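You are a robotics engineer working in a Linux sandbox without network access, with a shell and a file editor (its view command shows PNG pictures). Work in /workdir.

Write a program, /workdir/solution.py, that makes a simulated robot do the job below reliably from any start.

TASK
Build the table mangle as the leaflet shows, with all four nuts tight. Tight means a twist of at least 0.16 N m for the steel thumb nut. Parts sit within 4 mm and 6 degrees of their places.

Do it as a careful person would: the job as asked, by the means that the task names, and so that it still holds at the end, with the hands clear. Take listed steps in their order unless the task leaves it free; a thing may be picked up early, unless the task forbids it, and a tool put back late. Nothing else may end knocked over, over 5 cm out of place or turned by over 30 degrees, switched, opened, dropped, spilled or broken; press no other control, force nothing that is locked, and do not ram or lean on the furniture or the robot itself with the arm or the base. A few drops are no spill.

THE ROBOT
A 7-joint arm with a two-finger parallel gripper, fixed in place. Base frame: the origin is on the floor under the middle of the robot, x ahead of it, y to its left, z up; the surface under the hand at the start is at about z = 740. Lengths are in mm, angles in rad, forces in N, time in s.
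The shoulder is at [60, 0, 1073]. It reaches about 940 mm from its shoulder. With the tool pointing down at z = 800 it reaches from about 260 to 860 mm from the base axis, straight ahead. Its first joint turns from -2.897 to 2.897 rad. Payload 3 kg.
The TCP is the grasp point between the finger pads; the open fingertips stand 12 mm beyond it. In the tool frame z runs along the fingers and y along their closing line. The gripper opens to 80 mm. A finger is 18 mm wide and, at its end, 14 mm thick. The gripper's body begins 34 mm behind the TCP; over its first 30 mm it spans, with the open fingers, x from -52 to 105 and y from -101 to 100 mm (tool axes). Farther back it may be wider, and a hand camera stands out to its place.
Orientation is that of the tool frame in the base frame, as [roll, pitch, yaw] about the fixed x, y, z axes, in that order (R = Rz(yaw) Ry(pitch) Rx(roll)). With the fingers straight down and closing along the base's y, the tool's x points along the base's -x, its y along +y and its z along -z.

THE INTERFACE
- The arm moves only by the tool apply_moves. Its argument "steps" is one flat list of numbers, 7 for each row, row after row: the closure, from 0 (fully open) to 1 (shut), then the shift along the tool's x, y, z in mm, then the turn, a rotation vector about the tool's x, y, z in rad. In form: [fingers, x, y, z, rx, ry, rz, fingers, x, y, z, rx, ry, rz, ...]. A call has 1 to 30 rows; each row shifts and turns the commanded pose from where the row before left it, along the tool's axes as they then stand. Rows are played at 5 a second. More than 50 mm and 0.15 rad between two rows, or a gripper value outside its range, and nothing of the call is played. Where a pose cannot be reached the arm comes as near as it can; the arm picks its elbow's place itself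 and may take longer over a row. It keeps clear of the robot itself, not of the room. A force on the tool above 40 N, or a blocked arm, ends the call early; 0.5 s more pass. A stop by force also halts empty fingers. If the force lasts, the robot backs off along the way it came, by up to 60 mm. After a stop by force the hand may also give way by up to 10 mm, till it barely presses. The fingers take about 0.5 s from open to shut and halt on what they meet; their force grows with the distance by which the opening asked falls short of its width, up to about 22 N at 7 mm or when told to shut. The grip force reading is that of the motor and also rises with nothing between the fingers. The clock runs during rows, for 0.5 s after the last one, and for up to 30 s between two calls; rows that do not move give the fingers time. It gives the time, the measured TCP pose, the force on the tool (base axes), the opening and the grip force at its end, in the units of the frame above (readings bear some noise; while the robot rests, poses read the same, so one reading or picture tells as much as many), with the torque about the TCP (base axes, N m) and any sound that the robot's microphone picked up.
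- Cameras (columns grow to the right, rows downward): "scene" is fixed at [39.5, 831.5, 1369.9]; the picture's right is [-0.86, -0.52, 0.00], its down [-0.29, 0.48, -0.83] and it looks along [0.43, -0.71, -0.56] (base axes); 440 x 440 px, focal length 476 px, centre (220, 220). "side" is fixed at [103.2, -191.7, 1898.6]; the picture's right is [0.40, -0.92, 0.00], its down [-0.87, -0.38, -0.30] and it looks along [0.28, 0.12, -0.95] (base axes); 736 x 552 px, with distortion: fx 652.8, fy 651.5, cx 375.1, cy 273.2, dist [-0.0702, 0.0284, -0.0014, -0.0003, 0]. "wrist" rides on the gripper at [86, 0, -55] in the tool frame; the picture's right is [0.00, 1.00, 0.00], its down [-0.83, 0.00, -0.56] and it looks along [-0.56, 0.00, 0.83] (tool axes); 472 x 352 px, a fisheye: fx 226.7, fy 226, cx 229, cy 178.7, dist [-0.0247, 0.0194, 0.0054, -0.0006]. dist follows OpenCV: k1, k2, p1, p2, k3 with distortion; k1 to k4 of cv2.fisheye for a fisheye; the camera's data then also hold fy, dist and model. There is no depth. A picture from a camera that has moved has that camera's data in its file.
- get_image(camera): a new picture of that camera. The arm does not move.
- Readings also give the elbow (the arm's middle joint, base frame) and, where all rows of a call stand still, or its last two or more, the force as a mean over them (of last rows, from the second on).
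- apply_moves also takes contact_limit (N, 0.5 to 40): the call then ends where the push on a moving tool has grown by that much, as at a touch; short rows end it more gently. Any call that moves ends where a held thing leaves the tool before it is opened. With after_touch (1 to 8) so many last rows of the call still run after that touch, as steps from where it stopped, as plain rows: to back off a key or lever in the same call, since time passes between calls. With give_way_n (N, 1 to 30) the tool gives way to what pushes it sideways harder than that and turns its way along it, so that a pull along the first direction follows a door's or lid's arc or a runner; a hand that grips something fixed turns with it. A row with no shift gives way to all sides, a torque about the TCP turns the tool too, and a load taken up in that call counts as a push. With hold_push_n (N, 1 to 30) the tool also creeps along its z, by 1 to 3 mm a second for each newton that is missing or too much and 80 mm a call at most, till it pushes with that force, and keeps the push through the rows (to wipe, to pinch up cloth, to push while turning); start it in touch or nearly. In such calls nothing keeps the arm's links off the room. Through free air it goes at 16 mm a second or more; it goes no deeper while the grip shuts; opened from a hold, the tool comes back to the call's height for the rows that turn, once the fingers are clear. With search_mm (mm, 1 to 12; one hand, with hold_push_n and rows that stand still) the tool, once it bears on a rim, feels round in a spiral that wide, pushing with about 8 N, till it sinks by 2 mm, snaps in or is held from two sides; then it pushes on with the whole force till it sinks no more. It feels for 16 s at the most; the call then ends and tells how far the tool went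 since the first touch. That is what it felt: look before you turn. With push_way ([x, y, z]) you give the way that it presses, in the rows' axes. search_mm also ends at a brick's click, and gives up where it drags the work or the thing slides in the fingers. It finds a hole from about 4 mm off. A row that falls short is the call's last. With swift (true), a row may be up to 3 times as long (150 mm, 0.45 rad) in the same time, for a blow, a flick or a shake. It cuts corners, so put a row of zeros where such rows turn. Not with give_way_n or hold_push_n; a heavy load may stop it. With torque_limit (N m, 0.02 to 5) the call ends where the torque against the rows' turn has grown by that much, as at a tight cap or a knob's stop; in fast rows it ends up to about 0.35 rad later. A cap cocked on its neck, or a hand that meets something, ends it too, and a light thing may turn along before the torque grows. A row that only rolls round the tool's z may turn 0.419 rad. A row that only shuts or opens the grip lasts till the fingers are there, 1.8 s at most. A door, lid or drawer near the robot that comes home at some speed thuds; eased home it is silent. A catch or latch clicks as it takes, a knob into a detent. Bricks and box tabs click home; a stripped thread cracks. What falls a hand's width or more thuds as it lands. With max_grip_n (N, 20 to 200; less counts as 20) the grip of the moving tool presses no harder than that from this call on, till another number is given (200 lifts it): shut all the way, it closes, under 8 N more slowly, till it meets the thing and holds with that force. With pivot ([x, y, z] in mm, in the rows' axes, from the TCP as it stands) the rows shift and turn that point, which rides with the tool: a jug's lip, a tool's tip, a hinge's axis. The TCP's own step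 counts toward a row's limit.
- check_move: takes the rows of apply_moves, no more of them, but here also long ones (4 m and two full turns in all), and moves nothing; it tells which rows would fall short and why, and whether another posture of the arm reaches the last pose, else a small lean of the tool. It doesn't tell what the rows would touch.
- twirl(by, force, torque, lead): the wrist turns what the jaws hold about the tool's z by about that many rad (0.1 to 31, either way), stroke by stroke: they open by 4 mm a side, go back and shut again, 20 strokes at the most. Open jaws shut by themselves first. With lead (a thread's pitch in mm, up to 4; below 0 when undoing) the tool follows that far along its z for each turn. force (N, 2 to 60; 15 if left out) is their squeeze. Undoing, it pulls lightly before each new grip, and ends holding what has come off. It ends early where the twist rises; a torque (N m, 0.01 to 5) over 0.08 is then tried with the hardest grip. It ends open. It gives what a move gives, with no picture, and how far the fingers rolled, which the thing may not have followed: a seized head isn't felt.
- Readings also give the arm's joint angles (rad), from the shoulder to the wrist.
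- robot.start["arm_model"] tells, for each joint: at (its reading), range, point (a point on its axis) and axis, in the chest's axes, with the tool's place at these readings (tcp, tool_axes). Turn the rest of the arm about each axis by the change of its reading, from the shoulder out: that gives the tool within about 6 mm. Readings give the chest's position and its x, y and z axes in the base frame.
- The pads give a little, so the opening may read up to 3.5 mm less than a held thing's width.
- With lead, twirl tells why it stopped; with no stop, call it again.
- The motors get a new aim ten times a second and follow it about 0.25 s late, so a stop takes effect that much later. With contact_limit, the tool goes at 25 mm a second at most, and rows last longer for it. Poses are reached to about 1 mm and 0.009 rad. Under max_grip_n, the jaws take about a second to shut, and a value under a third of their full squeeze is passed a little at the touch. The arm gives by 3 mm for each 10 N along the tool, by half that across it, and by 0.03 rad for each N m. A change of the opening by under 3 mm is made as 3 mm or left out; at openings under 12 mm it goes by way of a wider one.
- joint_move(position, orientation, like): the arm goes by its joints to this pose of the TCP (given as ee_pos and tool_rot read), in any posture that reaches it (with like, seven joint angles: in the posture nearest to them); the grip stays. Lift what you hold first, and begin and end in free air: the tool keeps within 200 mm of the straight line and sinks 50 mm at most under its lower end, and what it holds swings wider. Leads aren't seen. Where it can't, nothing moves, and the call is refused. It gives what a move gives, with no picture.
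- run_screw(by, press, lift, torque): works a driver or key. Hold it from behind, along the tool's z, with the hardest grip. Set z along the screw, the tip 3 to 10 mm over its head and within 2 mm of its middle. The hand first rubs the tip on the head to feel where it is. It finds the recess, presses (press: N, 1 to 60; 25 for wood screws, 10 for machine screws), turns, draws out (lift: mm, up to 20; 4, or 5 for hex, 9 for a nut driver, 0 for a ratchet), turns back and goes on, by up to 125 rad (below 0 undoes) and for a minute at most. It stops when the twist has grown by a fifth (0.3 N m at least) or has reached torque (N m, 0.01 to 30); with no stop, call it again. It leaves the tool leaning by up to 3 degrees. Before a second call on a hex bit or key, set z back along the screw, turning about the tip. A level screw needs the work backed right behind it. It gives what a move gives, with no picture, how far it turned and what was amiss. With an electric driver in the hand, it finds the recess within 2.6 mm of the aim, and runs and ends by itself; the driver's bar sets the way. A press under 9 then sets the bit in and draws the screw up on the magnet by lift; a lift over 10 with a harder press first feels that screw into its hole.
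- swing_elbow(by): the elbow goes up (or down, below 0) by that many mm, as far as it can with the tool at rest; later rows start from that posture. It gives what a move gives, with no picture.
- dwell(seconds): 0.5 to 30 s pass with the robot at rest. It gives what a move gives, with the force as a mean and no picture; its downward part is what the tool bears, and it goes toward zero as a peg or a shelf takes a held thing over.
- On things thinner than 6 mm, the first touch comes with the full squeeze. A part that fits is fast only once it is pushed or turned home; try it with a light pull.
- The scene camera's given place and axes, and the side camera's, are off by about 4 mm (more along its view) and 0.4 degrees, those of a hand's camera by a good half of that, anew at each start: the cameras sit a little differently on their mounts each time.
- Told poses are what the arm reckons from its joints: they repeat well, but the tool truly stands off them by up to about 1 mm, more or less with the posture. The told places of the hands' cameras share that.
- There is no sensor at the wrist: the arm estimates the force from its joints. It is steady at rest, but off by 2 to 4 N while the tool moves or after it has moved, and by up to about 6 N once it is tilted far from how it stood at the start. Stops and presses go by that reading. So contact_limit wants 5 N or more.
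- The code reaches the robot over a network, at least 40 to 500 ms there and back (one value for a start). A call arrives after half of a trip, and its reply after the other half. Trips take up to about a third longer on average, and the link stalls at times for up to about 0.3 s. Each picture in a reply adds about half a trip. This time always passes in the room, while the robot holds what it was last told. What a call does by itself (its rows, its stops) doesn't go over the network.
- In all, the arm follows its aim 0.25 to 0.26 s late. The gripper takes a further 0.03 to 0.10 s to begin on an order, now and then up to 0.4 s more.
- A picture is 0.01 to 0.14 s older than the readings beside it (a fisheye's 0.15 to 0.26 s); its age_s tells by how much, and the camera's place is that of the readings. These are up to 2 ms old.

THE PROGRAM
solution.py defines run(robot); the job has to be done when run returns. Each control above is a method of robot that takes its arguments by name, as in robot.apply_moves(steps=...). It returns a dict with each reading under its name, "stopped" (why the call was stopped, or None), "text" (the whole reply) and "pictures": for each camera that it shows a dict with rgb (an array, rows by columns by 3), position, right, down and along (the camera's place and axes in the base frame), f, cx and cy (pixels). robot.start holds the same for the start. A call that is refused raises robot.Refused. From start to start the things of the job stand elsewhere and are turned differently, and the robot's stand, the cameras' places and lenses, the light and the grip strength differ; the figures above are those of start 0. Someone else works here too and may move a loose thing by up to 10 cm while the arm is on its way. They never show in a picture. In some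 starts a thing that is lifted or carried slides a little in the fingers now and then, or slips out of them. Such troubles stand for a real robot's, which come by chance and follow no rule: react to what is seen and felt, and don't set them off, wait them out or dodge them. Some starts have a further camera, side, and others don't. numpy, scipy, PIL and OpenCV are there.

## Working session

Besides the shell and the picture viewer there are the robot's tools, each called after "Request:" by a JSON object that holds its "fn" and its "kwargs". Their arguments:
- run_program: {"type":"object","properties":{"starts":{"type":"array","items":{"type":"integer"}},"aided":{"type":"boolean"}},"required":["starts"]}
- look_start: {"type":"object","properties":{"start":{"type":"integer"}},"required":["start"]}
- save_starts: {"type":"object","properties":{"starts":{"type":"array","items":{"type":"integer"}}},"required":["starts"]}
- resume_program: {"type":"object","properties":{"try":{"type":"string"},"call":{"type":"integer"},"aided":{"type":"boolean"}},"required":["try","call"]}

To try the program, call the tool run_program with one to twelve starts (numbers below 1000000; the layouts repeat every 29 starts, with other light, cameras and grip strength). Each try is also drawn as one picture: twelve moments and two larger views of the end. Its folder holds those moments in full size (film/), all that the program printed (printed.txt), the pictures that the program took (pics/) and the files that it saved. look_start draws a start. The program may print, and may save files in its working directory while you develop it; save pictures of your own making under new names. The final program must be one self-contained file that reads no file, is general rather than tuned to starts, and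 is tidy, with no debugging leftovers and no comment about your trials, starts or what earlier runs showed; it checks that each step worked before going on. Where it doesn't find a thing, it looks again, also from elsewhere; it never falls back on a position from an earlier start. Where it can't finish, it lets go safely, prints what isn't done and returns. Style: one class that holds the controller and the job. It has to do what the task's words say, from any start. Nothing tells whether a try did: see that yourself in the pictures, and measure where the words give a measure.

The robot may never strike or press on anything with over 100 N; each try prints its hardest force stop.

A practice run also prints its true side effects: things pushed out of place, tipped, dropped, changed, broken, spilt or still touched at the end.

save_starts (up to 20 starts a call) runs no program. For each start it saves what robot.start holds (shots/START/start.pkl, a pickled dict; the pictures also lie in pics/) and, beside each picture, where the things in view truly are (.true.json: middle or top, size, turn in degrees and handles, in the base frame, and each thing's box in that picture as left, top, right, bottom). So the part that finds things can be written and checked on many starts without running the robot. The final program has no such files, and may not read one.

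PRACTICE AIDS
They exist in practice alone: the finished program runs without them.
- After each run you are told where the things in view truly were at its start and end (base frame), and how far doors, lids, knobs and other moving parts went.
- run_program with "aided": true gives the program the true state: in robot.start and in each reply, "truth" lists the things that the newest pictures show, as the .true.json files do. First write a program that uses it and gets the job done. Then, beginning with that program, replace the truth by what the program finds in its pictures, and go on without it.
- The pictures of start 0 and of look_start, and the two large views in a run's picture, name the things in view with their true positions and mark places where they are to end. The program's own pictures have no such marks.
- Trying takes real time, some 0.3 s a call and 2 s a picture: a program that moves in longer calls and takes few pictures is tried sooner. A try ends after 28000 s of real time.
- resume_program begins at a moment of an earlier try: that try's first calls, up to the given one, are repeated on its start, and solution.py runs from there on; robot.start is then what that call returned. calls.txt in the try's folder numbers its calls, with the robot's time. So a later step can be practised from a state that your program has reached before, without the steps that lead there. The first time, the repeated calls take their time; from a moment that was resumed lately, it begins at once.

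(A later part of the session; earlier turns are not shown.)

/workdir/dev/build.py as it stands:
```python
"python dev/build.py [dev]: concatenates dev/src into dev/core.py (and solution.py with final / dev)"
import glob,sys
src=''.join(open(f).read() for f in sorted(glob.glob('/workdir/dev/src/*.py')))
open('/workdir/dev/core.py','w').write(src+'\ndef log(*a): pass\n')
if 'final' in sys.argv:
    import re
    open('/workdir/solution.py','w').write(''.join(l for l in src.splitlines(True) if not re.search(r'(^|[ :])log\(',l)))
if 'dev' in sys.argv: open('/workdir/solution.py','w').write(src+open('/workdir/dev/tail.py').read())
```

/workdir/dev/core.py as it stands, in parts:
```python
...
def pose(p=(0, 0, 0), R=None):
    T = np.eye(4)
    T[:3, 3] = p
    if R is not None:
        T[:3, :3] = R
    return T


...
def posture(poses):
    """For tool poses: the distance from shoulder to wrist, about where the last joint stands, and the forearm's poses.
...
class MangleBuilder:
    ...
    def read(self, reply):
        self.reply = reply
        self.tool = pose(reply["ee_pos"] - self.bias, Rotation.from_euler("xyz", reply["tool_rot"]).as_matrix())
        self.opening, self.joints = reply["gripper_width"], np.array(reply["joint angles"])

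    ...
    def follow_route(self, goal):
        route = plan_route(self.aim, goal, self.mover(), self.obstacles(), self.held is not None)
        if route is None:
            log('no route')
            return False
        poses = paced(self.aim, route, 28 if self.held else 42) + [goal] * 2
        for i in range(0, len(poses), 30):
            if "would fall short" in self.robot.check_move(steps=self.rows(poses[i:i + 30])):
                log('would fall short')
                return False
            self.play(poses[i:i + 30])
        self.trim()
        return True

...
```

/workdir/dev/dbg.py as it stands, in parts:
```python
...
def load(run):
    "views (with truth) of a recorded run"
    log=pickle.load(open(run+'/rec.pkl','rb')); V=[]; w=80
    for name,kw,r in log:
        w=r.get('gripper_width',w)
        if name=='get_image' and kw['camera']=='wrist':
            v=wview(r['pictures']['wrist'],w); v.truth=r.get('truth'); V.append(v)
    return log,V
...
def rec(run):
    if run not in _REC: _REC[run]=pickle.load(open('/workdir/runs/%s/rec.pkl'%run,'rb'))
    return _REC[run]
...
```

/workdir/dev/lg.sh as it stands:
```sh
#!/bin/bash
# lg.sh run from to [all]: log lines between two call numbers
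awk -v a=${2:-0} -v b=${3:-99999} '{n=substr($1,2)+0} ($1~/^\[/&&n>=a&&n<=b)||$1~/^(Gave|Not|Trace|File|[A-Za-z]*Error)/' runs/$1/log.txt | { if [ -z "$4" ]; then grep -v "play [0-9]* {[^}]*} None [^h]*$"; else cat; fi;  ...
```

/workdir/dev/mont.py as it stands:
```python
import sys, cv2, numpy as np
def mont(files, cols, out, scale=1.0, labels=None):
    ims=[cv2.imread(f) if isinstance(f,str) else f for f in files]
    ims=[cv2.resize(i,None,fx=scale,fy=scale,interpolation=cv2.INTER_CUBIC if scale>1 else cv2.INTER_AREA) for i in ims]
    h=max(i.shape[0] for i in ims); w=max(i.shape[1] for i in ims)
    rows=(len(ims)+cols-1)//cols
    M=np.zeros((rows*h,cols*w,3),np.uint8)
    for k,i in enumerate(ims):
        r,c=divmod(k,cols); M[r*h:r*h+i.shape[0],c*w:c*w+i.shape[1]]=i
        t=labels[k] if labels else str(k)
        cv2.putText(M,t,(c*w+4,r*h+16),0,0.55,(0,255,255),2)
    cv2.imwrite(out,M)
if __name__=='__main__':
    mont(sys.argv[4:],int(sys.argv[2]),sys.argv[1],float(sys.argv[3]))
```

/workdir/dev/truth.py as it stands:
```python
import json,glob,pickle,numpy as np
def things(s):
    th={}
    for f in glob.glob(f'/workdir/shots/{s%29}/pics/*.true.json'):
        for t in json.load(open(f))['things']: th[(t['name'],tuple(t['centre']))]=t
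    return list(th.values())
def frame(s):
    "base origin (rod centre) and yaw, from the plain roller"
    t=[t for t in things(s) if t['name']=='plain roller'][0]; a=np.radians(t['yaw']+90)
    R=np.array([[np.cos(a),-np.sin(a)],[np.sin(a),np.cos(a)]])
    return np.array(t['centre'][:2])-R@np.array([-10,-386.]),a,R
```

Request:
{"fn": "run_program", "kwargs": {"starts": [303,312,315,306,308,309,300,318,310,311,301,314], "aided": true}}

```text
start 303: the program ran to its end; ended at 1877 s after 668 calls; force stops 0; side effects: none; picture: runs/022_start303/film.png
truly, at the start (base frame, mm): black bearing middle [685.0, 187.0, 752.0], turned -92.0 degrees; black bearing middle [426.0, 546.0, 752.0], turned 75.0 degrees; cream bearing middle [389.0, 442.0, 760.0], turned 74.0 degrees; cream bearing middle [490.0, 461.0, 760.0], turned 30.0 degrees; pressure pad middle [343.0, 626.0, 747.0], turned -110.0 degrees; pressure pad middle [629.0, 503.0, 747.0], turned 158.0 degrees; brass bridge middle [667.0, 382.0, 745.0], turned 52.0 degrees; brass bridge middle [711.0, 575.0, 745.0], turned -165.0 degrees; red buffer middle [320.0, 528.0, 749.0], turned -92.0 degrees; red buffer middle [578.0, 331.0, 749.0], turned 57.0 degrees; red buffer middle [502.0, 387.0, 749.0], turned 57.0 degrees; red buffer middle [445.0, 370.0, 749.0], turned 86.0 degrees; crank roller middle [556.0, -126.0, 784.0], turned -90.0 degrees; plain roller middle [534.0, -236.0, 784.0], turned -90.0 degrees; drip pan middle [337.0, 264.0, 749.0], turned -87.0 degrees; feed board middle [364.0, 47.0, 747.0], turned 77.0 degrees
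truly, at the end (base frame, mm): black bearing middle [545.0, 40.0, 792.0], turned -89.0 degrees; black bearing middle [544.0, 260.0, 792.0], turned -90.0 degrees; cream bearing middle [544.0, 41.0, 825.0], turned -90.0 degrees; cream bearing middle [544.0, 260.0, 825.0], turned -90.0 degrees; pressure pad middle [545.0, 40.0, 852.0], turned 90.0 degrees; pressure pad middle [544.0, 261.0, 852.0], turned 90.0 degrees; brass bridge middle [544.0, 261.0, 882.0], turned -90.0 degrees; brass bridge middle [544.0, 41.0, 882.0], turned 90.0 degrees; red buffer middle [570.0, 260.0, 868.0], turned -179.0 degrees; red buffer middle [571.0, 40.0, 868.0], turned 112.0 degrees; red buffer middle [519.0, 41.0, 868.0], turned -23.0 degrees; red buffer middle [519.0, 260.0, 868.0], turned 21.0 degrees; crank roller middle [545.0, 128.0, 798.0], turned -180.0 degrees; plain roller middle [544.0, 151.0, 838.0], turned 0.0 degrees; drip pan middle [545.0, 151.0, 761.0], turned -90.0 degrees; feed board middle [489.0, 150.0, 809.0], turned 90.0 degrees
calls | 668 | real 1599 cpu 98 | [665] Done

start 312: the program ran to its end; ended at 1732 s after 759 calls; force stops 0; side effects: none; picture: runs/022_start312/film.png
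truly, at the start (base frame, mm): black bearing middle [355.0, 608.0, 752.0], turned -131.0 degrees; black bearing middle [501.0, 410.0, 752.0], turned -45.0 degrees; cream bearing middle [116.0, 711.0, 760.0], turned -36.0 degrees; cream bearing middle [-65.0, 723.0, 760.0], turned 19.0 degrees; pressure pad middle [156.0, 507.0, 747.0], turned -163.0 degrees; pressure pad middle [302.0, 724.0, 747.0], turned 121.0 degrees; brass bridge middle [177.0, 569.0, 745.0], turned 41.0 degrees; brass bridge middle [182.0, 843.0, 745.0], turned 75.0 degrees; red buffer middle [-9.0, 460.0, 749.0], turned -12.0 degrees; red buffer middle [241.0, 686.0, 749.0], turned -10.0 degrees; red buffer middle [-38.0, 508.0, 749.0], turned -38.0 degrees; red buffer middle [165.0, 762.0, 749.0], turned 38.0 degrees; crank roller middle [553.0, 233.0, 784.0], turned -45.0 degrees; plain roller middle [615.0, 140.0, 784.0], turned -45.0 degrees; drip pan middle [126.0, 390.0, 749.0], turned -34.0 degrees; feed board middle [278.0, 239.0, 747.0], turned -45.0 degrees
truly, at the end (base frame, mm): black bearing middle [427.0, 342.0, 792.0], turned 135.0 degrees; black bearing middle [272.0, 498.0, 792.0], turned 134.0 degrees; cream bearing middle [428.0, 343.0, 825.0], turned -45.0 degrees; cream bearing middle [271.0, 498.0, 825.0], turned -45.0 degrees; pressure pad middle [427.0, 342.0, 852.0], turned 135.0 degrees; pressure pad middle [271.0, 498.0, 852.0], turned 135.0 degrees; brass bridge middle [427.0, 341.0, 882.0], turned 135.0 degrees; brass bridge middle [270.0, 498.0, 882.0], turned -45.0 degrees; red buffer middle [291.0, 516.0, 868.0], turned -91.0 degrees; red buffer middle [253.0, 480.0, 868.0], turned -67.0 degrees; red buffer middle [408.0, 324.0, 868.0], turned -113.0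 degrees; red buffer middle [446.0, 360.0, 868.0], turned -58.0 degrees; crank roller middle [365.0, 404.0, 798.0], turned -135.0 degrees; plain roller middle [348.0, 422.0, 838.0], turned 45.0 degrees; drip pan middle [350.0, 419.0, 761.0], turned -45.0 degrees; feed board middle [278.0, 239.0, 747.0], turned -45.0 degrees
calls | 759 | real 1540 cpu 175 | Gave up: the thumb nut is not where it was. | Not built in: thumb nut, feed board

start 315: the program ran to its end; ended at 1861 s after 675 calls; force stops 0; side effects: none; picture: runs/022_start315/film.png
truly, at the start (base frame, mm): black bearing middle [577.0, 476.0, 752.0], turned 15.0 degrees; black bearing middle [385.0, 745.0, 752.0], turned -119.0 degrees; cream bearing middle [196.0, 485.0, 760.0], turned -16.0 degrees; cream bearing middle [120.0, 438.0, 760.0], turned -132.0 degrees; pressure pad middle [278.0, 816.0, 747.0], turned -167.0 degrees; pressure pad middle [201.0, 745.0, 747.0], turned -21.0 degrees; brass bridge middle [500.0, 501.0, 745.0], turned 132.0 degrees; brass bridge middle [265.0, 580.0, 745.0], turned -166.0 degrees; red buffer middle [148.0, 617.0, 749.0], turned 141.0 degrees; red buffer middle [177.0, 663.0, 749.0], turned -91.0 degrees; red buffer middle [473.0, 583.0, 749.0], turned 97.0 degrees; red buffer middle [108.0, 751.0, 749.0], turned 6.0 degrees; crank roller middle [659.0, 198.0, 784.0], turned -45.0 degrees; plain roller middle [721.0, 105.0, 784.0], turned -45.0 degrees; drip pan middle [275.0, 353.0, 749.0], turned -45.0 degrees; feed board middle [417.0, 181.0, 747.0], turned 141.0 degrees
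truly, at the end (base frame, mm): black bearing middle [377.0, 463.0, 792.0], turned -45.0 degrees; black bearing middle [533.0, 307.0, 792.0], turned -45.0 degrees; cream bearing middle [378.0, 463.0, 825.0], turned -45.0 degrees; cream bearing middle [534.0, 307.0, 825.0], turned 135.0 degrees; pressure pad middle [534.0, 307.0, 852.0], turned 135.0 degrees; pressure pad middle [378.0, 463.0, 852.0], turned -45.0 degrees; brass bridge middle [533.0, 307.0, 882.0], turned -45.0 degrees; brass bridge middle [378.0, 463.0, 882.0], turned 135.0 degrees; red buffer middle [359.0, 445.0, 868.0], turned 82.0 degrees; red buffer middle [396.0, 481.0, 868.0], turned -129.0 degrees; red buffer middle [552.0, 325.0, 868.0], turned 75.0 degrees; red buffer middle [515.0, 289.0, 868.0], turned -67.0 degrees; crank roller middle [471.0, 369.0, 798.0], turned -135.0 degrees; plain roller middle [456.0, 386.0, 838.0], turned 45.0 degrees; drip pan middle [456.0, 384.0, 761.0], turned -45.0 degrees; feed board middle [417.0, 345.0, 809.0], turned -45.0 degrees
calls | 675 | real 1566 cpu 103 | [672] Done

start 306: the program ran to its end; ended at 1887 s after 667 calls; force stops 0; side effects: none; picture: runs/022_start306/film.png
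truly, at the start (base frame, mm): black bearing middle [109.0, 478.0, 752.0], turned 163.0 degrees; black bearing middle [512.0, 407.0, 752.0], turned 62.0 degrees; cream bearing middle [244.0, 821.0, 760.0], turned 54.0 degrees; cream bearing middle [165.0, 601.0, 760.0], turned -88.0 degrees; pressure pad middle [333.0, 724.0, 747.0], turned -177.0 degrees; pressure pad middle [323.0, 609.0, 747.0], turned 140.0 degrees; brass bridge middle [-51.0, 697.0, 745.0], turned 81.0 degrees; brass bridge middle [86.0, 694.0, 745.0], turned -35.0 degrees; red buffer middle [100.0, 833.0, 749.0], turned -81.0 degrees; red buffer middle [-23.0, 592.0, 749.0], turned -111.0 degrees; red buffer middle [37.0, 518.0, 749.0], turned -48.0 degrees; red buffer middle [204.0, 475.0, 749.0], turned -81.0 degrees; crank roller middle [588.0, 198.0, 784.0], turned -45.0 degrees; plain roller middle [651.0, 105.0, 784.0], turned -45.0 degrees; drip pan middle [203.0, 351.0, 749.0], turned -29.0 degrees; feed board middle [373.0, 89.0, 747.0], turned -57.0 degrees
truly, at the end (base frame, mm): black bearing middle [307.0, 463.0, 792.0], turned 135.0 degrees; black bearing middle [463.0, 306.0, 792.0], turned -45.0 degrees; cream bearing middle [463.0, 307.0, 825.0], turned -45.0 degrees; cream bearing middle [307.0, 463.0, 825.0], turned 135.0 degrees; pressure pad middle [307.0, 462.0, 852.0], turned -45.0 degrees; pressure pad middle [463.0, 307.0, 852.0], turned 135.0 degrees; brass bridge middle [306.0, 462.0, 882.0], turned -45.0 degrees; brass bridge middle [462.0, 307.0, 882.0], turned -45.0 degrees; red buffer middle [481.0, 325.0, 868.0], turned -158.0 degrees; red buffer middle [326.0, 481.0, 868.0], turned 174.0 degrees; red buffer middle [289.0, 445.0, 868.0], turned -113.0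 degrees; red buffer middle [445.0, 289.0, 868.0], turned -165.0 degrees; crank roller middle [402.0, 368.0, 798.0], turned -135.0 degrees; plain roller middle [385.0, 386.0, 838.0], turned 45.0 degrees; drip pan middle [386.0, 384.0, 761.0], turned -45.0 degrees; feed board middle [346.0, 345.0, 809.0], turned -45.0 degrees
calls | 667 | real 1526 cpu 100 | [664] Done

start 308: the program ran to its end; ended at 1925 s after 699 calls; force stops 0; side effects: none; picture: runs/022_start308/film.png
truly, at the start (base frame, mm): black bearing middle [394.0, 716.0, 752.0], turned -30.0 degrees; black bearing middle [647.0, 395.0, 752.0], turned 143.0 degrees; cream bearing middle [303.0, 799.0, 760.0], turned -104.0 degrees; cream bearing middle [617.0, 524.0, 760.0], turned -122.0 degrees; pressure pad middle [184.0, 608.0, 747.0], turned -132.0 degrees; pressure pad middle [430.0, 600.0, 747.0], turned 46.0 degrees; brass bridge middle [96.0, 534.0, 745.0], turned 162.0 degrees; brass bridge middle [217.0, 445.0, 745.0], turned -57.0 degrees; red buffer middle [405.0, 503.0, 749.0], turned -110.0 degrees; red buffer middle [345.0, 478.0, 749.0], turned -85.0 degrees; red buffer middle [106.0, 691.0, 749.0], turned 43.0 degrees; red buffer middle [260.0, 563.0, 749.0], turned -64.0 degrees; crank roller middle [730.0, 198.0, 784.0], turned -45.0 degrees; plain roller middle [792.0, 105.0, 784.0], turned -45.0 degrees; drip pan middle [338.0, 367.0, 749.0], turned -62.0 degrees; feed board middle [508.0, 193.0, 747.0], turned -29.0 degrees
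truly, at the end (base frame, mm): black bearing middle [448.0, 462.0, 792.0], turned -45.0 degrees; black bearing middle [604.0, 307.0, 792.0], turned -45.0 degrees; cream bearing middle [605.0, 307.0, 825.0], turned 135.0 degrees; cream bearing middle [449.0, 463.0, 825.0], turned 135.0 degrees; pressure pad middle [448.0, 463.0, 852.0], turned 135.0 degrees; pressure pad middle [604.0, 306.0, 852.0], turned -45.0 degrees; brass bridge middle [448.0, 462.0, 882.0], turned 134.0 degrees; brass bridge middle [604.0, 306.0, 882.0], turned -45.0 degrees; red buffer middle [622.0, 325.0, 868.0], turned 9.0 degrees; red buffer middle [586.0, 288.0, 868.0], turned -43.0 degrees; red buffer middle [430.0, 444.0, 868.0], turned -21.0 degrees; red buffer middle [467.0, 481.0, 868.0], turned -114.0 degrees; crank roller middle [542.0, 369.0, 798.0], turned -135.0 degrees; plain roller middle [526.0, 387.0, 838.0], turned 45.0 degrees; drip pan middle [527.0, 384.0, 761.0], turned -45.0 degrees; feed board middle [487.0, 345.0, 809.0], turned 135.0 degrees
calls | 699 | real 1576 cpu 102 | [696] Done

start 309: the program ran to its end; ended at 1198 s after 851 calls; force stops 0; side effects: none; picture: runs/022_start309/film.png
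truly, at the start (base frame, mm): black bearing middle [88.0, 680.0, 752.0], turned -88.0 degrees; black bearing middle [199.0, 819.0, 752.0], turned 78.0 degrees; cream bearing middle [393.0, 675.0, 760.0], turned -153.0 degrees; cream bearing middle [493.0, 551.0, 760.0], turned -147.0 degrees; pressure pad middle [265.0, 722.0, 747.0], turned -119.0 degrees; pressure pad middle [-57.0, 809.0, 747.0], turned -76.0 degrees; brass bridge middle [-46.0, 654.0, 745.0], turned 103.0 degrees; brass bridge middle [-107.0, 722.0, 745.0], turned 147.0 degrees; red buffer middle [180.0, 699.0, 749.0], turned -90.0 degrees; red buffer middle [236.0, 661.0, 749.0], turned -84.0 degrees; red buffer middle [-12.0, 714.0, 749.0], turned -64.0 degrees; red buffer middle [70.0, 820.0, 749.0], turned 106.0 degrees; crank roller middle [588.0, 339.0, 784.0], turned -45.0 degrees; plain roller middle [651.0, 246.0, 784.0], turned -45.0 degrees; drip pan middle [176.0, 508.0, 749.0], turned 94.0 degrees; feed board middle [300.0, 373.0, 747.0], turned -109.0 degrees
truly, at the end (base frame, mm): black bearing middle [307.0, 605.0, 792.0], turned 135.0 degrees; black bearing middle [463.0, 448.0, 792.0], turned 136.0 degrees; cream bearing middle [167.0, 762.0, 760.0], turned -90.0 degrees; cream bearing middle [493.0, 551.0, 760.0], turned -147.0 degrees; pressure pad middle [265.0, 722.0, 747.0], turned -119.0 degrees; pressure pad middle [-57.0, 809.0, 747.0], turned -76.0 degrees; brass bridge middle [-46.0, 654.0, 745.0], turned 103.0 degrees; brass bridge middle [-107.0, 722.0, 745.0], turned 147.0 degrees; red buffer middle [180.0, 699.0, 749.0], turned -90.0 degrees; red buffer middle [236.0, 661.0, 749.0], turned -84.0 degrees; red buffer middle [-12.0, 714.0, 749.0], turned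 -64.0 degrees; red buffer middle [70.0, 820.0, 749.0], turned 106.0 degrees; crank roller middle [400.0, 510.0, 806.0], turned -136.0 degrees; plain roller middle [651.0, 246.0, 784.0], turned -45.0 degrees; drip pan middle [385.0, 526.0, 761.0], turned 135.0 degrees; feed board middle [300.0, 373.0, 747.0], turned -109.0 degrees
calls | 851 | real 1128 cpu 223 | Gave up: no crank roller was found. | Not built in: crank roller, cream bearing, cream bearing, plain roller, pressure pad, pressure pad, red buffer

start 300: the program ran to its end; ended at 820 s after 493 calls; force stops 0; side effects: none; picture: runs/022_start300/film.png
truly, at the start (base frame, mm): black bearing middle [119.0, 514.0, 752.0], turned 152.0 degrees; black bearing middle [-151.0, 594.0, 752.0], turned 126.0 degrees; cream bearing middle [146.0, 326.0, 760.0], turned -18.0 degrees; cream bearing middle [-11.0, 483.0, 760.0], turned 47.0 degrees; pressure pad middle [223.0, 610.0, 747.0], turned -4.0 degrees; pressure pad middle [13.0, 672.0, 747.0], turned -97.0 degrees; brass bridge middle [8.0, 392.0, 745.0], turned 88.0 degrees; brass bridge middle [-141.0, 464.0, 745.0], turned 24.0 degrees; red buffer middle [181.0, 523.0, 749.0], turned -93.0 degrees; red buffer middle [-125.0, 274.0, 749.0], turned -173.0 degrees; red buffer middle [159.0, 250.0, 749.0], turned -103.0 degrees; red buffer middle [62.0, 283.0, 749.0], turned -163.0 degrees; crank roller middle [626.0, 506.0, 784.0], turned 0.0 degrees; plain roller middle [736.0, 484.0, 784.0], turned 0.0 degrees; drip pan middle [262.0, 324.0, 749.0], turned 101.0 degrees; feed board middle [439.0, 339.0, 747.0], turned -175.0 degrees
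truly, at the end (base frame, mm): black bearing middle [239.0, 495.0, 792.0], turned 180.0 degrees; black bearing middle [460.0, 494.0, 792.0], turned 0.0 degrees; cream bearing middle [460.0, 494.0, 825.0], turned 0.0 degrees; cream bearing middle [239.0, 494.0, 825.0], turned 0.0 degrees; pressure pad middle [460.0, 493.0, 852.0], turned -180.0 degrees; pressure pad middle [240.0, 494.0, 852.0], turned 180.0 degrees; brass bridge middle [8.0, 392.0, 745.0], turned 88.0 degrees; brass bridge middle [-141.0, 464.0, 745.0], turned 24.0 degrees; red buffer middle [239.0, 468.0, 868.0], turned -69.0 degrees; red buffer middle [-125.0, 274.0, 749.0], turned -173.0 degrees; red buffer middle [159.0, 250.0, 749.0], turned -103.0 degrees; red buffer middle [62.0, 283.0, 749.0], turned -163.0 degrees; crank roller middle [373.0, 494.0, 798.0], turned -90.0 degrees; plain roller middle [351.0, 494.0, 838.0], turned -90.0 degrees; drip pan middle [350.0, 494.0, 761.0], turned 0.0 degrees; feed board middle [439.0, 339.0, 747.0], turned -175.0 degrees
calls | 493 | real 838 cpu 105 | Gave up: no way to the red buffer. | Not built in: red buffer, red buffer, red buffer, brass bridge, brass bridge, thumb nut, thumb nut, thumb nut,

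start 318: the program ran to its end; ended at 2012 s after 675 calls; force stops 0; side effects: none; picture: runs/022_start318/film.png
truly, at the start (base frame, mm): black bearing middle [718.0, -65.0, 752.0], turned 135.0 degrees; black bearing middle [692.0, -250.0, 752.0], turned -104.0 degrees; cream bearing middle [626.0, -340.0, 760.0], turned -98.0 degrees; cream bearing middle [572.0, -453.0, 760.0], turned -37.0 degrees; pressure pad middle [833.0, -130.0, 747.0], turned -138.0 degrees; pressure pad middle [826.0, -255.0, 747.0], turned -113.0 degrees; brass bridge middle [510.0, -240.0, 745.0], turned 80.0 degrees; brass bridge middle [583.0, -64.0, 745.0], turned 75.0 degrees; red buffer middle [480.0, -66.0, 749.0], turned 63.0 degrees; red buffer middle [557.0, -195.0, 749.0], turned -119.0 degrees; red buffer middle [662.0, -125.0, 749.0], turned -59.0 degrees; red buffer middle [599.0, -158.0, 749.0], turned -157.0 degrees; crank roller middle [233.0, -624.0, 784.0], turned -135.0 degrees; plain roller middle [140.0, -686.0, 784.0], turned -135.0 degrees; drip pan middle [420.0, -180.0, 749.0], turned -145.0 degrees; feed board middle [255.0, -367.0, 747.0], turned -129.0 degrees
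truly, at the end (base frame, mm): black bearing middle [342.0, -498.0, 792.0], turned 45.0 degrees; black bearing middle [497.0, -343.0, 792.0], turned -135.0 degrees; cream bearing middle [498.0, -341.0, 825.0], turned -135.0 degrees; cream bearing middle [343.0, -498.0, 825.0], turned -136.0 degrees; pressure pad middle [498.0, -342.0, 852.0], turned -135.0 degrees; pressure pad middle [342.0, -497.0, 852.0], turned -136.0 degrees; brass bridge middle [342.0, -498.0, 882.0], turned 45.0 degrees; brass bridge middle [497.0, -342.0, 882.0], turned 45.0 degrees; red buffer middle [516.0, -360.0, 868.0], turned -3.0 degrees; red buffer middle [361.0, -517.0, 868.0], turned 159.0 degrees; red buffer middle [323.0, -480.0, 868.0], turned -119.0 degrees; red buffer middle [479.0, -324.0, 868.0], turned 155.0 degrees; crank roller middle [404.0, -436.0, 798.0], turned 135.0 degrees; plain roller middle [421.0, -419.0, 838.0], turned -45.0 degrees; drip pan middle [419.0, -421.0, 761.0], turned -135.0 degrees; feed board middle [380.0, -381.0, 809.0], turned -135.0 degrees
calls | 675 | real 1645 cpu 118 | [672] Done

start 310: the program ran to its end; ended at 2043 s after 647 calls; force stops 0; side effects: none; picture: runs/022_start310/film.png
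truly, at the start (base frame, mm): black bearing middle [318.0, 571.0, 752.0], turned -18.0 degrees; black bearing middle [118.0, 599.0, 752.0], turned 86.0 degrees; cream bearing middle [356.0, 758.0, 760.0], turned 12.0 degrees; cream bearing middle [114.0, 776.0, 760.0], turned 92.0 degrees; pressure pad middle [28.0, 689.0, 747.0], turned 122.0 degrees; pressure pad middle [272.0, 789.0, 747.0], turned -52.0 degrees; brass bridge middle [185.0, 653.0, 745.0], turned 23.0 degrees; brass bridge middle [193.0, 527.0, 745.0], turned 54.0 degrees; red buffer middle [319.0, 428.0, 749.0], turned -36.0 degrees; red buffer middle [481.0, 337.0, 749.0], turned 174.0 degrees; red buffer middle [416.0, 694.0, 749.0], turned 76.0 degrees; red buffer middle [293.0, 467.0, 749.0], turned -78.0 degrees; crank roller middle [730.0, 269.0, 784.0], turned -45.0 degrees; plain roller middle [792.0, 175.0, 784.0], turned -45.0 degrees; drip pan middle [385.0, 309.0, 749.0], turned -42.0 degrees; feed board middle [587.0, 258.0, 747.0], turned 48.0 degrees
truly, at the end (base frame, mm): black bearing middle [448.0, 533.0, 792.0], turned -45.0 degrees; black bearing middle [605.0, 378.0, 792.0], turned -46.0 degrees; cream bearing middle [604.0, 378.0, 825.0], turned -45.0 degrees; cream bearing middle [448.0, 533.0, 825.0], turned -45.0 degrees; pressure pad middle [448.0, 533.0, 852.0], turned 135.0 degrees; pressure pad middle [605.0, 378.0, 852.0], turned -45.0 degrees; brass bridge middle [448.0, 533.0, 882.0], turned -45.0 degrees; brass bridge middle [604.0, 377.0, 882.0], turned -45.0 degrees; red buffer middle [467.0, 552.0, 868.0], turned -67.0 degrees; red buffer middle [623.0, 396.0, 868.0], turned -158.0 degrees; red buffer middle [586.0, 359.0, 868.0], turned 34.0 degrees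; red buffer middle [429.0, 515.0, 868.0], turned -113.0 degrees; crank roller middle [542.0, 440.0, 798.0], turned -135.0 degrees; plain roller middle [525.0, 457.0, 838.0], turned 45.0 degrees; drip pan middle [527.0, 455.0, 761.0], turned -45.0 degrees; feed board middle [487.0, 416.0, 809.0], turned 135.0 degrees
calls | 647 | real 1625 cpu 92 | [644] Done

start 311: the program ran to its end; ended at 1909 s after 711 calls; force stops 0; side effects: none; picture: runs/022_start311/film.png
truly, at the start (base frame, mm): black bearing middle [410.0, 405.0, 752.0], turned 171.0 degrees; black bearing middle [672.0, 81.0, 752.0], turned -34.0 degrees; cream bearing middle [637.0, 368.0, 760.0], turned 149.0 degrees; cream bearing middle [520.0, 317.0, 760.0], turned -25.0 degrees; pressure pad middle [660.0, 201.0, 747.0], turned -1.0 degrees; pressure pad middle [539.0, 607.0, 747.0], turned -116.0 degrees; brass bridge middle [349.0, 471.0, 745.0], turned 171.0 degrees; brass bridge middle [729.0, 488.0, 745.0], turned 27.0 degrees; red buffer middle [573.0, 260.0, 749.0], turned -179.0 degrees; red buffer middle [442.0, 524.0, 749.0], turned -6.0 degrees; red buffer middle [513.0, 396.0, 749.0], turned 51.0 degrees; red buffer middle [458.0, 310.0, 749.0], turned 38.0 degrees; crank roller middle [556.0, -226.0, 784.0], turned -90.0 degrees; plain roller middle [534.0, -336.0, 784.0], turned -90.0 degrees; drip pan middle [395.0, 156.0, 749.0], turned -79.0 degrees; feed board middle [508.0, -137.0, 747.0], turned -178.0 degrees
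truly, at the end (base frame, mm): black bearing middle [544.0, 160.0, 792.0], turned 90.0 degrees; black bearing middle [543.0, -59.0, 792.0], turned -90.0 degrees; cream bearing middle [544.0, 161.0, 825.0], turned 90.0 degrees; cream bearing middle [544.0, -59.0, 825.0], turned -90.0 degrees; pressure pad middle [544.0, -59.0, 852.0], turned -90.0 degrees; pressure pad middle [544.0, 160.0, 852.0], turned 90.0 degrees; brass bridge middle [543.0, 161.0, 882.0], turned 90.0 degrees; brass bridge middle [544.0, -60.0, 882.0], turned -90.0 degrees; red buffer middle [570.0, -60.0, 868.0], turned 162.0 degrees; red buffer middle [518.0, 161.0, 868.0], turned -80.0 degrees; red buffer middle [519.0, -60.0, 868.0], turned -12.0 degrees; red buffer middle [570.0, 161.0, 868.0], turned -21.0 degrees; crank roller middle [544.0, 29.0, 798.0], turned 180.0 degrees; plain roller middle [545.0, 51.0, 838.0], turned 0.0 degrees; drip pan middle [544.0, 50.0, 761.0], turned 90.0 degrees; feed board middle [488.0, 49.0, 809.0], turned -90.0 degrees
calls | 711 | real 1568 cpu 124 | [708] Done

start 301: the program ran to its end; ended at 1897 s after 606 calls; force stops 0; side effects: none; picture: runs/022_start301/film.png
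truly, at the start (base frame, mm): black bearing middle [602.0, 179.0, 752.0], turned 29.0 degrees; black bearing middle [651.0, 81.0, 752.0], turned 165.0 degrees; cream bearing middle [375.0, 348.0, 760.0], turned -1.0 degrees; cream bearing middle [651.0, 365.0, 760.0], turned -61.0 degrees; pressure pad middle [459.0, 389.0, 747.0], turned -131.0 degrees; pressure pad middle [599.0, 467.0, 747.0], turned -85.0 degrees; brass bridge middle [455.0, 259.0, 745.0], turned -112.0 degrees; brass bridge middle [444.0, 467.0, 745.0], turned 102.0 degrees; red buffer middle [533.0, 223.0, 749.0], turned -57.0 degrees; red buffer middle [518.0, 315.0, 749.0], turned 68.0 degrees; red buffer middle [297.0, 342.0, 749.0], turned 143.0 degrees; red buffer middle [310.0, 277.0, 749.0], turned -30.0 degrees; crank roller middle [506.0, -326.0, 784.0], turned -90.0 degrees; plain roller middle [484.0, -436.0, 784.0], turned -90.0 degrees; drip pan middle [304.0, 50.0, 749.0], turned -86.0 degrees; feed board middle [299.0, -192.0, 747.0], turned -94.0 degrees
truly, at the end (base frame, mm): black bearing middle [493.0, 61.0, 792.0], turned -90.0 degrees; black bearing middle [494.0, -161.0, 792.0], turned 90.0 degrees; cream bearing middle [494.0, 61.0, 825.0], turned -90.0 degrees; cream bearing middle [494.0, -161.0, 825.0], turned -90.0 degrees; pressure pad middle [495.0, -160.0, 852.0], turned 90.0 degrees; pressure pad middle [494.0, 61.0, 852.0], turned -90.0 degrees; brass bridge middle [494.0, -160.0, 882.0], turned -90.0 degrees; brass bridge middle [494.0, 60.0, 882.0], turned 90.0 degrees; red buffer middle [468.0, -160.0, 868.0], turned -113.0 degrees; red buffer middle [520.0, 60.0, 868.0], turned 8.0 degrees; red buffer middle [468.0, 61.0, 868.0], turned 67.0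 degrees; red buffer middle [520.0, -160.0, 868.0], turned -96.0 degrees; crank roller middle [493.0, -74.0, 798.0], turned -180.0 degrees; plain roller middle [494.0, -50.0, 838.0], turned 0.0 degrees; drip pan middle [494.0, -50.0, 761.0], turned 90.0 degrees; feed board middle [438.0, -49.0, 809.0], turned 90.0 degrees
calls | 606 | real 1598 cpu 86 | Gave up: out of reach, approached as far as the arm can. | Not built in: feed board

start 314: the program ran to its end; ended at 911 s after 488 calls; force stops 0; side effects: none; picture: runs/022_start314/film.png
truly, at the start (base frame, mm): black bearing middle [522.0, 405.0, 752.0], turned 152.0 degrees; black bearing middle [630.0, -53.0, 752.0], turned 93.0 degrees; cream bearing middle [467.0, 183.0, 760.0], turned -165.0 degrees; cream bearing middle [522.0, 481.0, 760.0], turned 76.0 degrees; pressure pad middle [550.0, 213.0, 747.0], turned -11.0 degrees; pressure pad middle [726.0, 280.0, 747.0], turned 64.0 degrees; brass bridge middle [306.0, 208.0, 745.0], turned -52.0 degrees; brass bridge middle [377.0, 324.0, 745.0], turned -113.0 degrees; red buffer middle [380.0, 262.0, 749.0], turned -39.0 degrees; red buffer middle [560.0, 129.0, 749.0], turned 49.0 degrees; red buffer middle [635.0, 161.0, 749.0], turned -106.0 degrees; red buffer middle [398.0, 485.0, 749.0], turned 129.0 degrees; crank roller middle [506.0, -326.0, 784.0], turned -90.0 degrees; plain roller middle [484.0, -436.0, 784.0], turned -90.0 degrees; drip pan middle [317.0, 42.0, 749.0], turned -82.0 degrees; feed board middle [304.0, -194.0, 747.0], turned 81.0 degrees
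truly, at the end (base frame, mm): black bearing middle [494.0, 60.0, 792.0], turned 91.0 degrees; black bearing middle [494.0, -160.0, 792.0], turned 90.0 degrees; cream bearing middle [467.0, 183.0, 760.0], turned -165.0 degrees; cream bearing middle [522.0, 481.0, 760.0], turned 76.0 degrees; pressure pad middle [550.0, 213.0, 747.0], turned -11.0 degrees; pressure pad middle [726.0, 280.0, 747.0], turned 64.0 degrees; brass bridge middle [306.0, 208.0, 745.0], turned -52.0 degrees; brass bridge middle [377.0, 324.0, 745.0], turned -113.0 degrees; red buffer middle [380.0, 262.0, 749.0], turned -39.0 degrees; red buffer middle [560.0, 129.0, 749.0], turned 49.0 degrees; red buffer middle [635.0, 161.0, 749.0], turned -106.0 degrees; red buffer middle [398.0, 485.0, 749.0], turned 129.0 degrees; crank roller middle [506.0, -326.0, 784.0], turned -90.0 degrees; plain roller middle [484.0, -436.0, 784.0], turned -90.0 degrees; drip pan middle [641.0, -49.0, 749.0], turned -120.0 degrees; feed board middle [304.0, -194.0, 747.0], turned 81.0 degrees
calls | 488 | real 917 cpu 95 | Gave up: the drip pan does not sink into its seat. | Not built in: drip pan, crank roller, cream bearing, cream bearing, plain roller, pressure pad, pressure pad,
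```

```bash
cd /workdir; grep -c unwound runs/022*/log.txt | tr '\n' ' '; grep unwound runs/022_start303/log.txt | head -4; dev/lg.sh 022_start301 570 700 | cut -c1-150; echo; dev/lg.sh 022_start300 400 470 | tail -32 | cut -c1-150
```

```text
runs/022_start300/log.txt:3 runs/022_start301/log.txt:2 runs/022_start303/log.txt:2 runs/022_start306/log.txt:1 runs/022_start308/log.txt:1 runs/022_start309/log.txt:5 runs/022_start310/log.txt:0 runs/022_start311/log.txt:1 runs/022_start312/log.txt:2 runs/022_start314/log.txt:2 runs/022_start315/log.txt:1 runs/022_start318/log.txt:1 [54] unwound [-0.7 -0.2  0.   2.3 -0.   1.   0. ] [0.7 0.9 0.4] None
[394] unwound [ 0.7 -0.2  0.   2.3  0.   1.  -0. ] [ 0.2 -0.3  0.8] None
[574] twirl the twist at the wrist rose to the torque asked for [518.5 -158.9 902.6] 39.6 ['fingers rolled: 6.754']
[575] TAKE feed board [-194.6 -142.5 6.9] w 48.0 62 lean 0 cost 2.8
[579] hover 1.24 0.88 [-0.1 -0.5 0.5]
[587] hold 0.80 n132 [0.4 0.3 -0.5] [0. -0.2 0.1]
[587] slid 0.80 n132 [0.4 0.3 -0.5] [0. -0.2 0.1]
[587] base 0.67 n11 [-0.5 -0.2 0. ]
[590] hold 0.82 n132 [-0.1 -0.1 -0.1] [0. -0.1 -0. ]
[590] slid 0.83 n132 [-0.1 -0.1 -0.2] [0. 0. -0.1]
[596] play 2 {} out of reach, approached as far as the arm can [417.2 -48.9 872.9] [0.5 0.1 -11.2] 51.6 [-2.7, -1.3, -1.0]
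[596] SETBACK out of reach, approached as far as the arm can
[597] play 2 {} out of reach, approached as far as the arm can [417.1 -48.8 875.1] [-0.1 0.1 -7.8] 51.6 [-1.6, -2.8, 0.0]
[597] SETBACK out of reach, approached as far as the arm can
[598] play 2 {} out of reach, approached as far as the arm can [416.8 -48.7 875.8] [-0.3 0.1 -9.3] 51.6 [-2.3, -1.3, -1.4]
[598] SETBACK out of reach, approached as far as the arm can
[599] play 2 {} out of reach, approached as far as the arm can [416.6 -48.9 877.5] [-0.2 -0.2 -8.3] 51.6 [-1.8, -1.0, -1.9]
[599] SETBACK out of reach, approached as far as the arm can
[600] play 2 {} out of reach, approached as far as the arm can [417.6 -49.4 878.9] [1. -0.5 -8.6] 51.6 [-3.2, -0.7, -0.9]
[600] SETBACK out of reach, approached as far as the arm can
[601] play 2 {} out of reach, approached as far as the arm can [417.6 -49.3 880.5] [0. 0.1 -8.4] 51.6 [-1.9, -0.3, -0.3]
[601] SETBACK out of reach, approached as far as the arm can
[602] play 2 {} out of reach, approached as far as the arm can [417.5 -49.3 881.6] [-0.1 0. -8.9] 51.6 [-2.0, -1.0, -1.1]
[602] SETBACK out of reach, approached as far as the arm can
[603] play 2 {} out of reach, approached as far as the arm can [417.4 -49.4 882.8] [-0.1 -0.1 -8.8] 51.6 [-2.4, -1.6, -1.8]
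[603] SETBACK out of reach, approached as far as the arm can
[604] play 2 {} out of reach, approached as far as the arm can [417.6 -49.4 884.4] [0.2 0. -8.4] 51.6 [-1.5, -0.4, -2.0]
[604] SETBACK out of reach, approached as far as the arm can
[605] play 2 {} out of reach, approached as far as the arm can [417.6 -49.2 886.1] [0. 0.2 -8.3] 51.6 [-1.3, -0.9, -0.4]
[605] SETBACK out of reach, approached as far as the arm can
Gave up: out of reach, approached as far as the arm can.
Not built in: feed board
[606] play 2 {} out of reach, approached as far as the arm can [417.8 -49.2 887.1] [0.2 0. -9. ] 51.6 [-1.5, -0.2, -2.0]

[401] TAKE pressure pad [116.5 127.4 7.1] w 24.0 38 lean 15 cost 6.5
[405] hover 1.14 0.82 [0.2 -0. -0.1]
[414] LAY pressure pad [130. 240. 6.6] [0. 0. 1.]
[418] TAKE pressure pad [130. 240. 6.6] w 24.0 38 lean 0 cost 0.5
[421] hover 1.12 0.80 [-1.2 4.7 -0.1]
[429] hold 0.80 n68 [-0.2 0.1 -0.6] [0. 0.1 0. ]
[429] slid 0.80 n68 [-0.1 0.1 -0.7] [0. 0.1 0. ]
[429] base 0.75 n111 [0.3 -0.1 0. ]
[433] let go at 13.0
[434] play 18 L12 row 9: TOUCH [461. 493.7 899.6] [0.4 0.5 27.6] 23.2 [-1.7, 0.7, 2.2]
[435] feel row 3: it sank and bears again, or is held from two sides [-0.7 0.8 -29.9] [-1.1, 0.4, -30.1]
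[442] seat 0.85 first 0.85 rest 0.50 n74 [0.3 -0.3 -0.3] 0.8 deg match 0.7
[442] STEP 9 red buffer clock 755.8
[442] CLEAR thumb nut
[442] TAKE red buffer [-220.1 474.8 8.3] w 19.6 34 lean 0 cost 0.0
[444] would fall short
[447] unwound [0.9 -0.2 0. 2.3 0. 1. 0. ] [0. -0.8 0.1] None
[448] would fall short
[448] SETBACK no way to the red buffer
[449] CLEAR thumb nut
[449] TAKE red buffer [90. 200. 8.4] w 19.6 34 lean 0 cost 0.0
[452] hover 1.01 0.74 [-1.1 0.8 -0. ]
[460] hold 0.68 n31 [0. 0. -0.6] [0. 0. -0.]
[460] slid 0.68 n31 [0. 0. -0.7] [0. 0. -0.]
[460] base 0.75 n137 [-0.1 -0.1 -0.1]
[463] let go at 0.0
[470] seat 0.74 first 0.74 rest 0.43 n45 [-0.3 0.2 -0.7] 0.3 deg match 0.8
[470] STEP 10 red buffer clock 796.5
[470] CLEAR thumb nut
[470] TAKE red buffer [-220.1 474.8 8.3] w 19.6 34 lean 0 cost 0.1
Gave up: no way to the red buffer.
Not built in: red buffer, red buffer, red buffer, brass bridge, brass bridge, thumb nut, thumb nut, thumb nut, thumb nut, feed board
```

```bash
cd /workdir; dev/lg.sh 022_start300 470 500 | cut -c1-150 | head -30; cat > dev/t42.py <<'E'
from dbg import *
run=sys.argv[1]; L=rec(run)
for i in range(int(sys.argv[2]),int(sys.argv[3])+1):
    n,k,r=L[i]
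    if n=='check_move': print(i,len(k['steps'])//7,r['text'][:200].replace('\n',' | '))
    elif n!='get_image':
        T=pose(r['ee_pos'],Rotation.from_euler('xyz',r['tool_rot']).as_matrix())
        print(i,n[:5],r['ee_pos'],r['tool_rot'],np.array(r['joint angles']),'est %.0f %.2f'%(posture(T)[0][0],posture(T)[1][0]),(r['stopped'] or '')[:40],*[str(v)[:120] for kk,v in r.items() if kk.startswith('out of')])
E
python dev/t42.py 022_start300 441 449;python dev/t42.py 022_start300 470 478; python dev/t42.py 022_start301 585 598
```

```text
[470] seat 0.74 first 0.74 rest 0.43 n45 [-0.3 0.2 -0.7] 0.3 deg match 0.8
[470] STEP 10 red buffer clock 796.5
[470] CLEAR thumb nut
[470] TAKE red buffer [-220.1 474.8 8.3] w 19.6 34 lean 0 cost 0.1
[472] would fall short
[472] SETBACK no way to the red buffer
[473] CLEAR thumb nut
[473] TAKE red buffer [-220.1 474.8 8.3] w 19.6 34 lean 0 cost 0.1
[474] would fall short
[474] SETBACK no way to the red buffer
[475] CLEAR thumb nut
[475] TAKE red buffer [-220.1 474.8 8.3] w 19.6 34 lean 0 cost 0.2
[476] would fall short
[476] SETBACK no way to the red buffer
[477] CLEAR thumb nut
[477] TAKE red buffer [-220.1 474.8 8.3] w 19.6 34 lean 0 cost 0.2
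[478] would fall short
[478] SETBACK no way to the red buffer
[479] CLEAR thumb nut
[479] TAKE red buffer [-220.1 474.8 8.3] w 19.6 34 lean 0 cost 0.3
[480] would fall short
[480] SETBACK no way to the red buffer
[481] CLEAR thumb nut
[481] TAKE red buffer [-220.1 474.8 8.3] w 19.6 34 lean 0 cost 0.3
[482] would fall short
[482] SETBACK no way to the red buffer
[483] CLEAR thumb nut
[483] TAKE red buffer [-220.1 474.8 8.3] w 19.6 34 lean 0 cost 0.4
[484] would fall short
[484] SETBACK no way to the red buffer
441 apply [394.2, 439.1, 975.3] [-3.141, 0.0, -1.569] [ 1.4   0.14 -0.48  2.17  0.09  0.84 -0.72] est 476 -0.65 
443 apply [394.3, 439.1, 975.2] [-3.141, 0.0, -1.569] [ 1.4   0.14 -0.48  2.17  0.09  0.85 -0.72] est 476 -0.65 
444 19 would fall short: row 14, 17 (row 14: the arm would meet the robot's body; short by 6.0 mm and 0.017 rad; no clear posture reaches the last pose from here; it does with the tool turned by [-0.262, -0.
445 7 every row is in reach
446 apply [344.4, 373.9, 1059.5] [-3.14, 0.005, -2.225] [ 1.43 -0.25 -0.49  2.35 -0.14  1.02  0.11] est 427 0.01 
447 joint [344.5, 373.6, 1059.8] [-3.14, 0.004, -2.224] [ 0.9  -0.22  0.02  2.35  0.    1.01  0.  ] est 427 0.00 
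448 18 would fall short: row 15 (row 15: the arm would meet the robot's body; short by 34.0 mm and 0.122 rad; no clear posture reaches the last pose from here; it does with the tool turned by [-0.262, -0.035
449 apply [344.5, 373.8, 1069.8] [-3.14, 0.005, -2.224] [ 0.9  -0.23  0.02  2.33  0.    1.03  0.  ] est 432 0.00 
471 apply [305.2, 414.2, 974.6] [-3.141, -0.002, -1.569] [ 0.86 -0.06  0.17  2.41  0.01  0.79 -0.55] est 408 -0.53 
472 16 would fall short: row 12, 13, 14 (row 12: the arm would meet the robot's body; short by 40.0 mm and 0.105 rad; no clear posture reaches the last pose from here; it does with the tool turned by [-0.489
473 apply [305.5, 413.9, 984.7] [-3.141, -0.002, -1.569] [ 0.86 -0.08  0.17  2.4   0.02  0.82 -0.55] est 411 -0.54 
474 16 would fall short: row 12, 13, 14 (row 12: the arm would meet the robot's body; short by 40.0 mm and 0.052 rad; another posture of the arm reaches the last pose)
475 apply [305.3, 414.0, 994.6] [-3.141, -0.002, -1.569] [ 0.86 -0.1   0.17  2.4   0.02  0.84 -0.55] est 414 -0.54 
476 16 would fall short: row 11, 12, 13, 14 (row 11: the arm would meet the robot's body; short by 10.0 mm and 0.035 rad; no clear posture reaches the last pose from here; it does with the tool turned by [-0
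477 apply [305.1, 413.7, 1004.8] [-3.141, -0.002, -1.569] [ 0.86 -0.12  0.17  2.38  0.02  0.87 -0.56] est 417 -0.54 
478 16 would fall short: row 12, 13, 14 (row 12: the arm would meet the robot's body; short by 40.0 mm and 0.035 rad; another posture of the arm reaches the last pose)
585 29 every row is in reach
586 apply [438.4, -49.3, 944.6] [-3.141, -0.004, -1.576] [ 0.39 -0.33 -0.55  2.75 -0.28  0.7  -1.49] est 304 -1.69 
588 7 every row is in reach
589 apply [411.0, -49.1, 876.8] [-2.723, 0.002, -1.564] [-0.99 -0.19  1.13  2.84  1.87  0.11 -3.25] est 198 -1.55 
591 apply [427.0, -49.2, 839.0] [-2.723, 0.002, -1.573] [-1.68 -0.39  1.83  2.76  2.06  0.31 -3.34] est 223 -1.62 
592 apply [428.5, -49.5, 837.7] [-2.723, 0.002, -1.573] [-1.69 -0.4   1.84  2.75  2.06  0.32 -3.34] est 224 -1.62 
593 apply [433.2, -48.9, 826.5] [-2.826, -0.007, -1.573] [-1.81 -0.41  1.98  2.73  1.82  0.3  -3.1 ] est 242 -1.63 
594 apply [432.4, -49.3, 826.5] [-2.826, -0.007, -1.573] [-1.81 -0.41  1.98  2.73  1.83  0.3  -3.11] est 241 -1.63 
595 apply [418.2, -49.2, 872.5] [-2.829, -0.004, -1.573] [-2.88  0.12  2.88  2.99  0.59 -0.06 -2.17] est 220 -1.49 
596 apply [418.1, -49.4, 872.6] [-2.829, -0.004, -1.573] [-2.88  0.12  2.88  2.99  0.59 -0.06 -2.17] est 220 -1.49  row 1 (row 1: joint 1, 3, 4 at its end (1 is at the shoulder); short by 10.0 mm and 0.0 rad)
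597 apply [418.0, -49.3, 874.8] [-2.821, 0.002, -1.573] [-2.85  0.13  2.85  3.    0.61 -0.06 -2.19] est 219 -1.45  row 1 (row 1: joint 1, 3, 4 at its end (1 is at the shoulder); short by 9.0 mm and 0.0 rad)
598 apply [417.7, -49.2, 875.5] [-2.822, 0.002, -1.573] [-2.88  0.13  2.88  3.    0.6  -0.06 -2.18] est 219 -1.44  row 1 (row 1: joint 1, 3, 4 at its end (1 is at the shoulder); short by 9.0 mm and 0.0 rad)
```

```bash
cd /workdir; dev/lg.sh 022_start314 100 260 | grep -v "base 0\|slid\|hover" | cut -c1-150 | head -50; python dev/mont.py dev/o.png 3 1.3 runs/022_start300/film/00* runs/022_start300/film/11* shots/10/pics/*side.png
```

```text
[100] play 30 L12 row 27: TOUCH [491.2 -160.6 860.4] [-0.1 -0.5 17. ] 23.5 [-1.3, 1.3, -0.2]
[106] seat 0.67 first 0.67 rest 0.42 n115 [0.8 -0.3 0.1] 0.8 deg match 0.8
[106] STEP 2 drip pan clock 179.9
[106] CLEAR thumb nut
[106] TAKE drip pan [-175.6 90.4 9. ] w 60.0 74 lean 37 cost 5.3
[117] play 16 {} row 16: the held thing left the tool [481.4 328.3 782.6] [-1. -0. 0.5] 0.0 [-0.7, 0.2, 1.1]
[117] SETBACK row 16: the held thing left the tool
[118] CLEAR thumb nut
[128] unwound [0.7 -0.2 0. 2.3 -0. 1. 0. ] [-0.4 -0.5 -1. ] None
[131] gone brass bridge [-0.4] [1.7]
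[142] found drip pan 0.89 False [484.4 329.9 749. ] [0. 0. 1.]
[142] found brass bridge 1.00 False [310.2 207.8 744.9] [0. 0. 1.]
[142] TAKE drip pan [-8.1 381.2 9. ] w 60.0 74 lean 0 cost 0.2
[154] hold 0.60 n119 [0.1 -0. 1.2] [0. 0.1 -0.1]
[158] hold 0.68 n120 [0. -0.1 -0.1] [0. -0.2 -0.1]
[162] play 21 L10 row 18: TOUCH [492.5 -50.4 777.2] [0.6 0.5 9.3] 59.5 [-2.2, 2.0, -1.0]
[162] laid at 0.0 [0.6 0.5 9.3]
[164] hold 0.65 n120 [-0.2 0. 0. ] [0. -0.4 -0. ]
[168] play 21 L10 row 17: TOUCH [492.1 -51.3 777.1] [0.2 -0.2 9.2] 59.5 [0.2, 0.5, 0.9]
[168] laid at 0.0 [0.2 -0.2 9.2]
[170] hold 0.63 n120 [-0. -0. -0.1] [0. -0.2 -0. ]
[173] play 22 L10 row 19: TOUCH [492.6 -51.9 777.2] [0.7 -0.8 9.5] 59.5 [-0.7, 0.9, -0.6]
[173] laid at 0.0 [0.7 -0.8 9.5]
[174] setback in install
[174] SETBACK the drip pan does not sink into its seat
[177] LAY drip pan [150. 0. 9.] [0. 0. 1.]
[182] CLEAR thumb nut
[182] TAKE drip pan [150. 0. 9.] w 60.0 74 lean 0 cost 0.3
[193] hold 0.50 n113 [-0.1 -0.5 -0.5] [0. -0.8 0. ]
[197] hold 0.61 n119 [0.1 0.2 -0.2] [0. 0.1 0. ]
[201] play 21 L10 row 19: TOUCH [490.8 -52.4 771.9] [-0. -0.7 6. ] 59.7 [-0.8, 0.1, -0.8]
[201] laid at 1.0 [-0. -0.7 7. ]
[203] hold 0.71 n113 [-0.1 0. -0.2] [-0. -0.4 0. ]
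[207] play 21 L10 row 18: TOUCH [491.3 -52.2 772. ] [0.5 -0.5 6.2] 59.7 [-1.0, 2.4, 0.8]
[207] laid at 1.0 [0.5 -0.5 7.2]
[209] hold 0.79 n98 [0.2 -0.1 0.3] [0. -0. 0.1]
[212] play 21 L10 row 19: TOUCH [491.7 -51.9 771.9] [0.9 -0.4 5.8] 59.7 [-0.8, 1.2, -1.5]
[212] laid at 1.0 [0.9 -0.4 6.8]
[213] setback in install
[213] SETBACK the drip pan does not sink into its seat
[216] LAY drip pan [150. 0. 9.5] [0. 0. 1.]
[221] CLEAR thumb nut
[221] TAKE drip pan [150. 0. 9.] w 60.0 74 lean 0 cost 0.3
[232] hold 0.56 n120 [0.3 -0.1 0.9] [-0. -0.2 -0. ]
[237] hold 0.56 n100 [-0.3 -0.1 0. ] [-0. 0.1 0.1]
[241] play 22 L10 row 21: TOUCH [491.2 -52.1 772.6] [-0.1 -0.8 6.5] 59.7 [-0.8, 0.6, 1.3]
[241] laid at 0.0 [-0.1 -0.8 6.5]
[243] hold 0.63 n101 [0.1 -0.2 0.2] [-0. -0.6 0. ]
[245] play 21 L10 row 20: TOUCH [490.8 -51. 772.4] [0.1 0.2 5.9] 59.7 [-2.3, 0.3, 0.4]
[245] laid at 1.0 [0.1 0.2 6.9]
```

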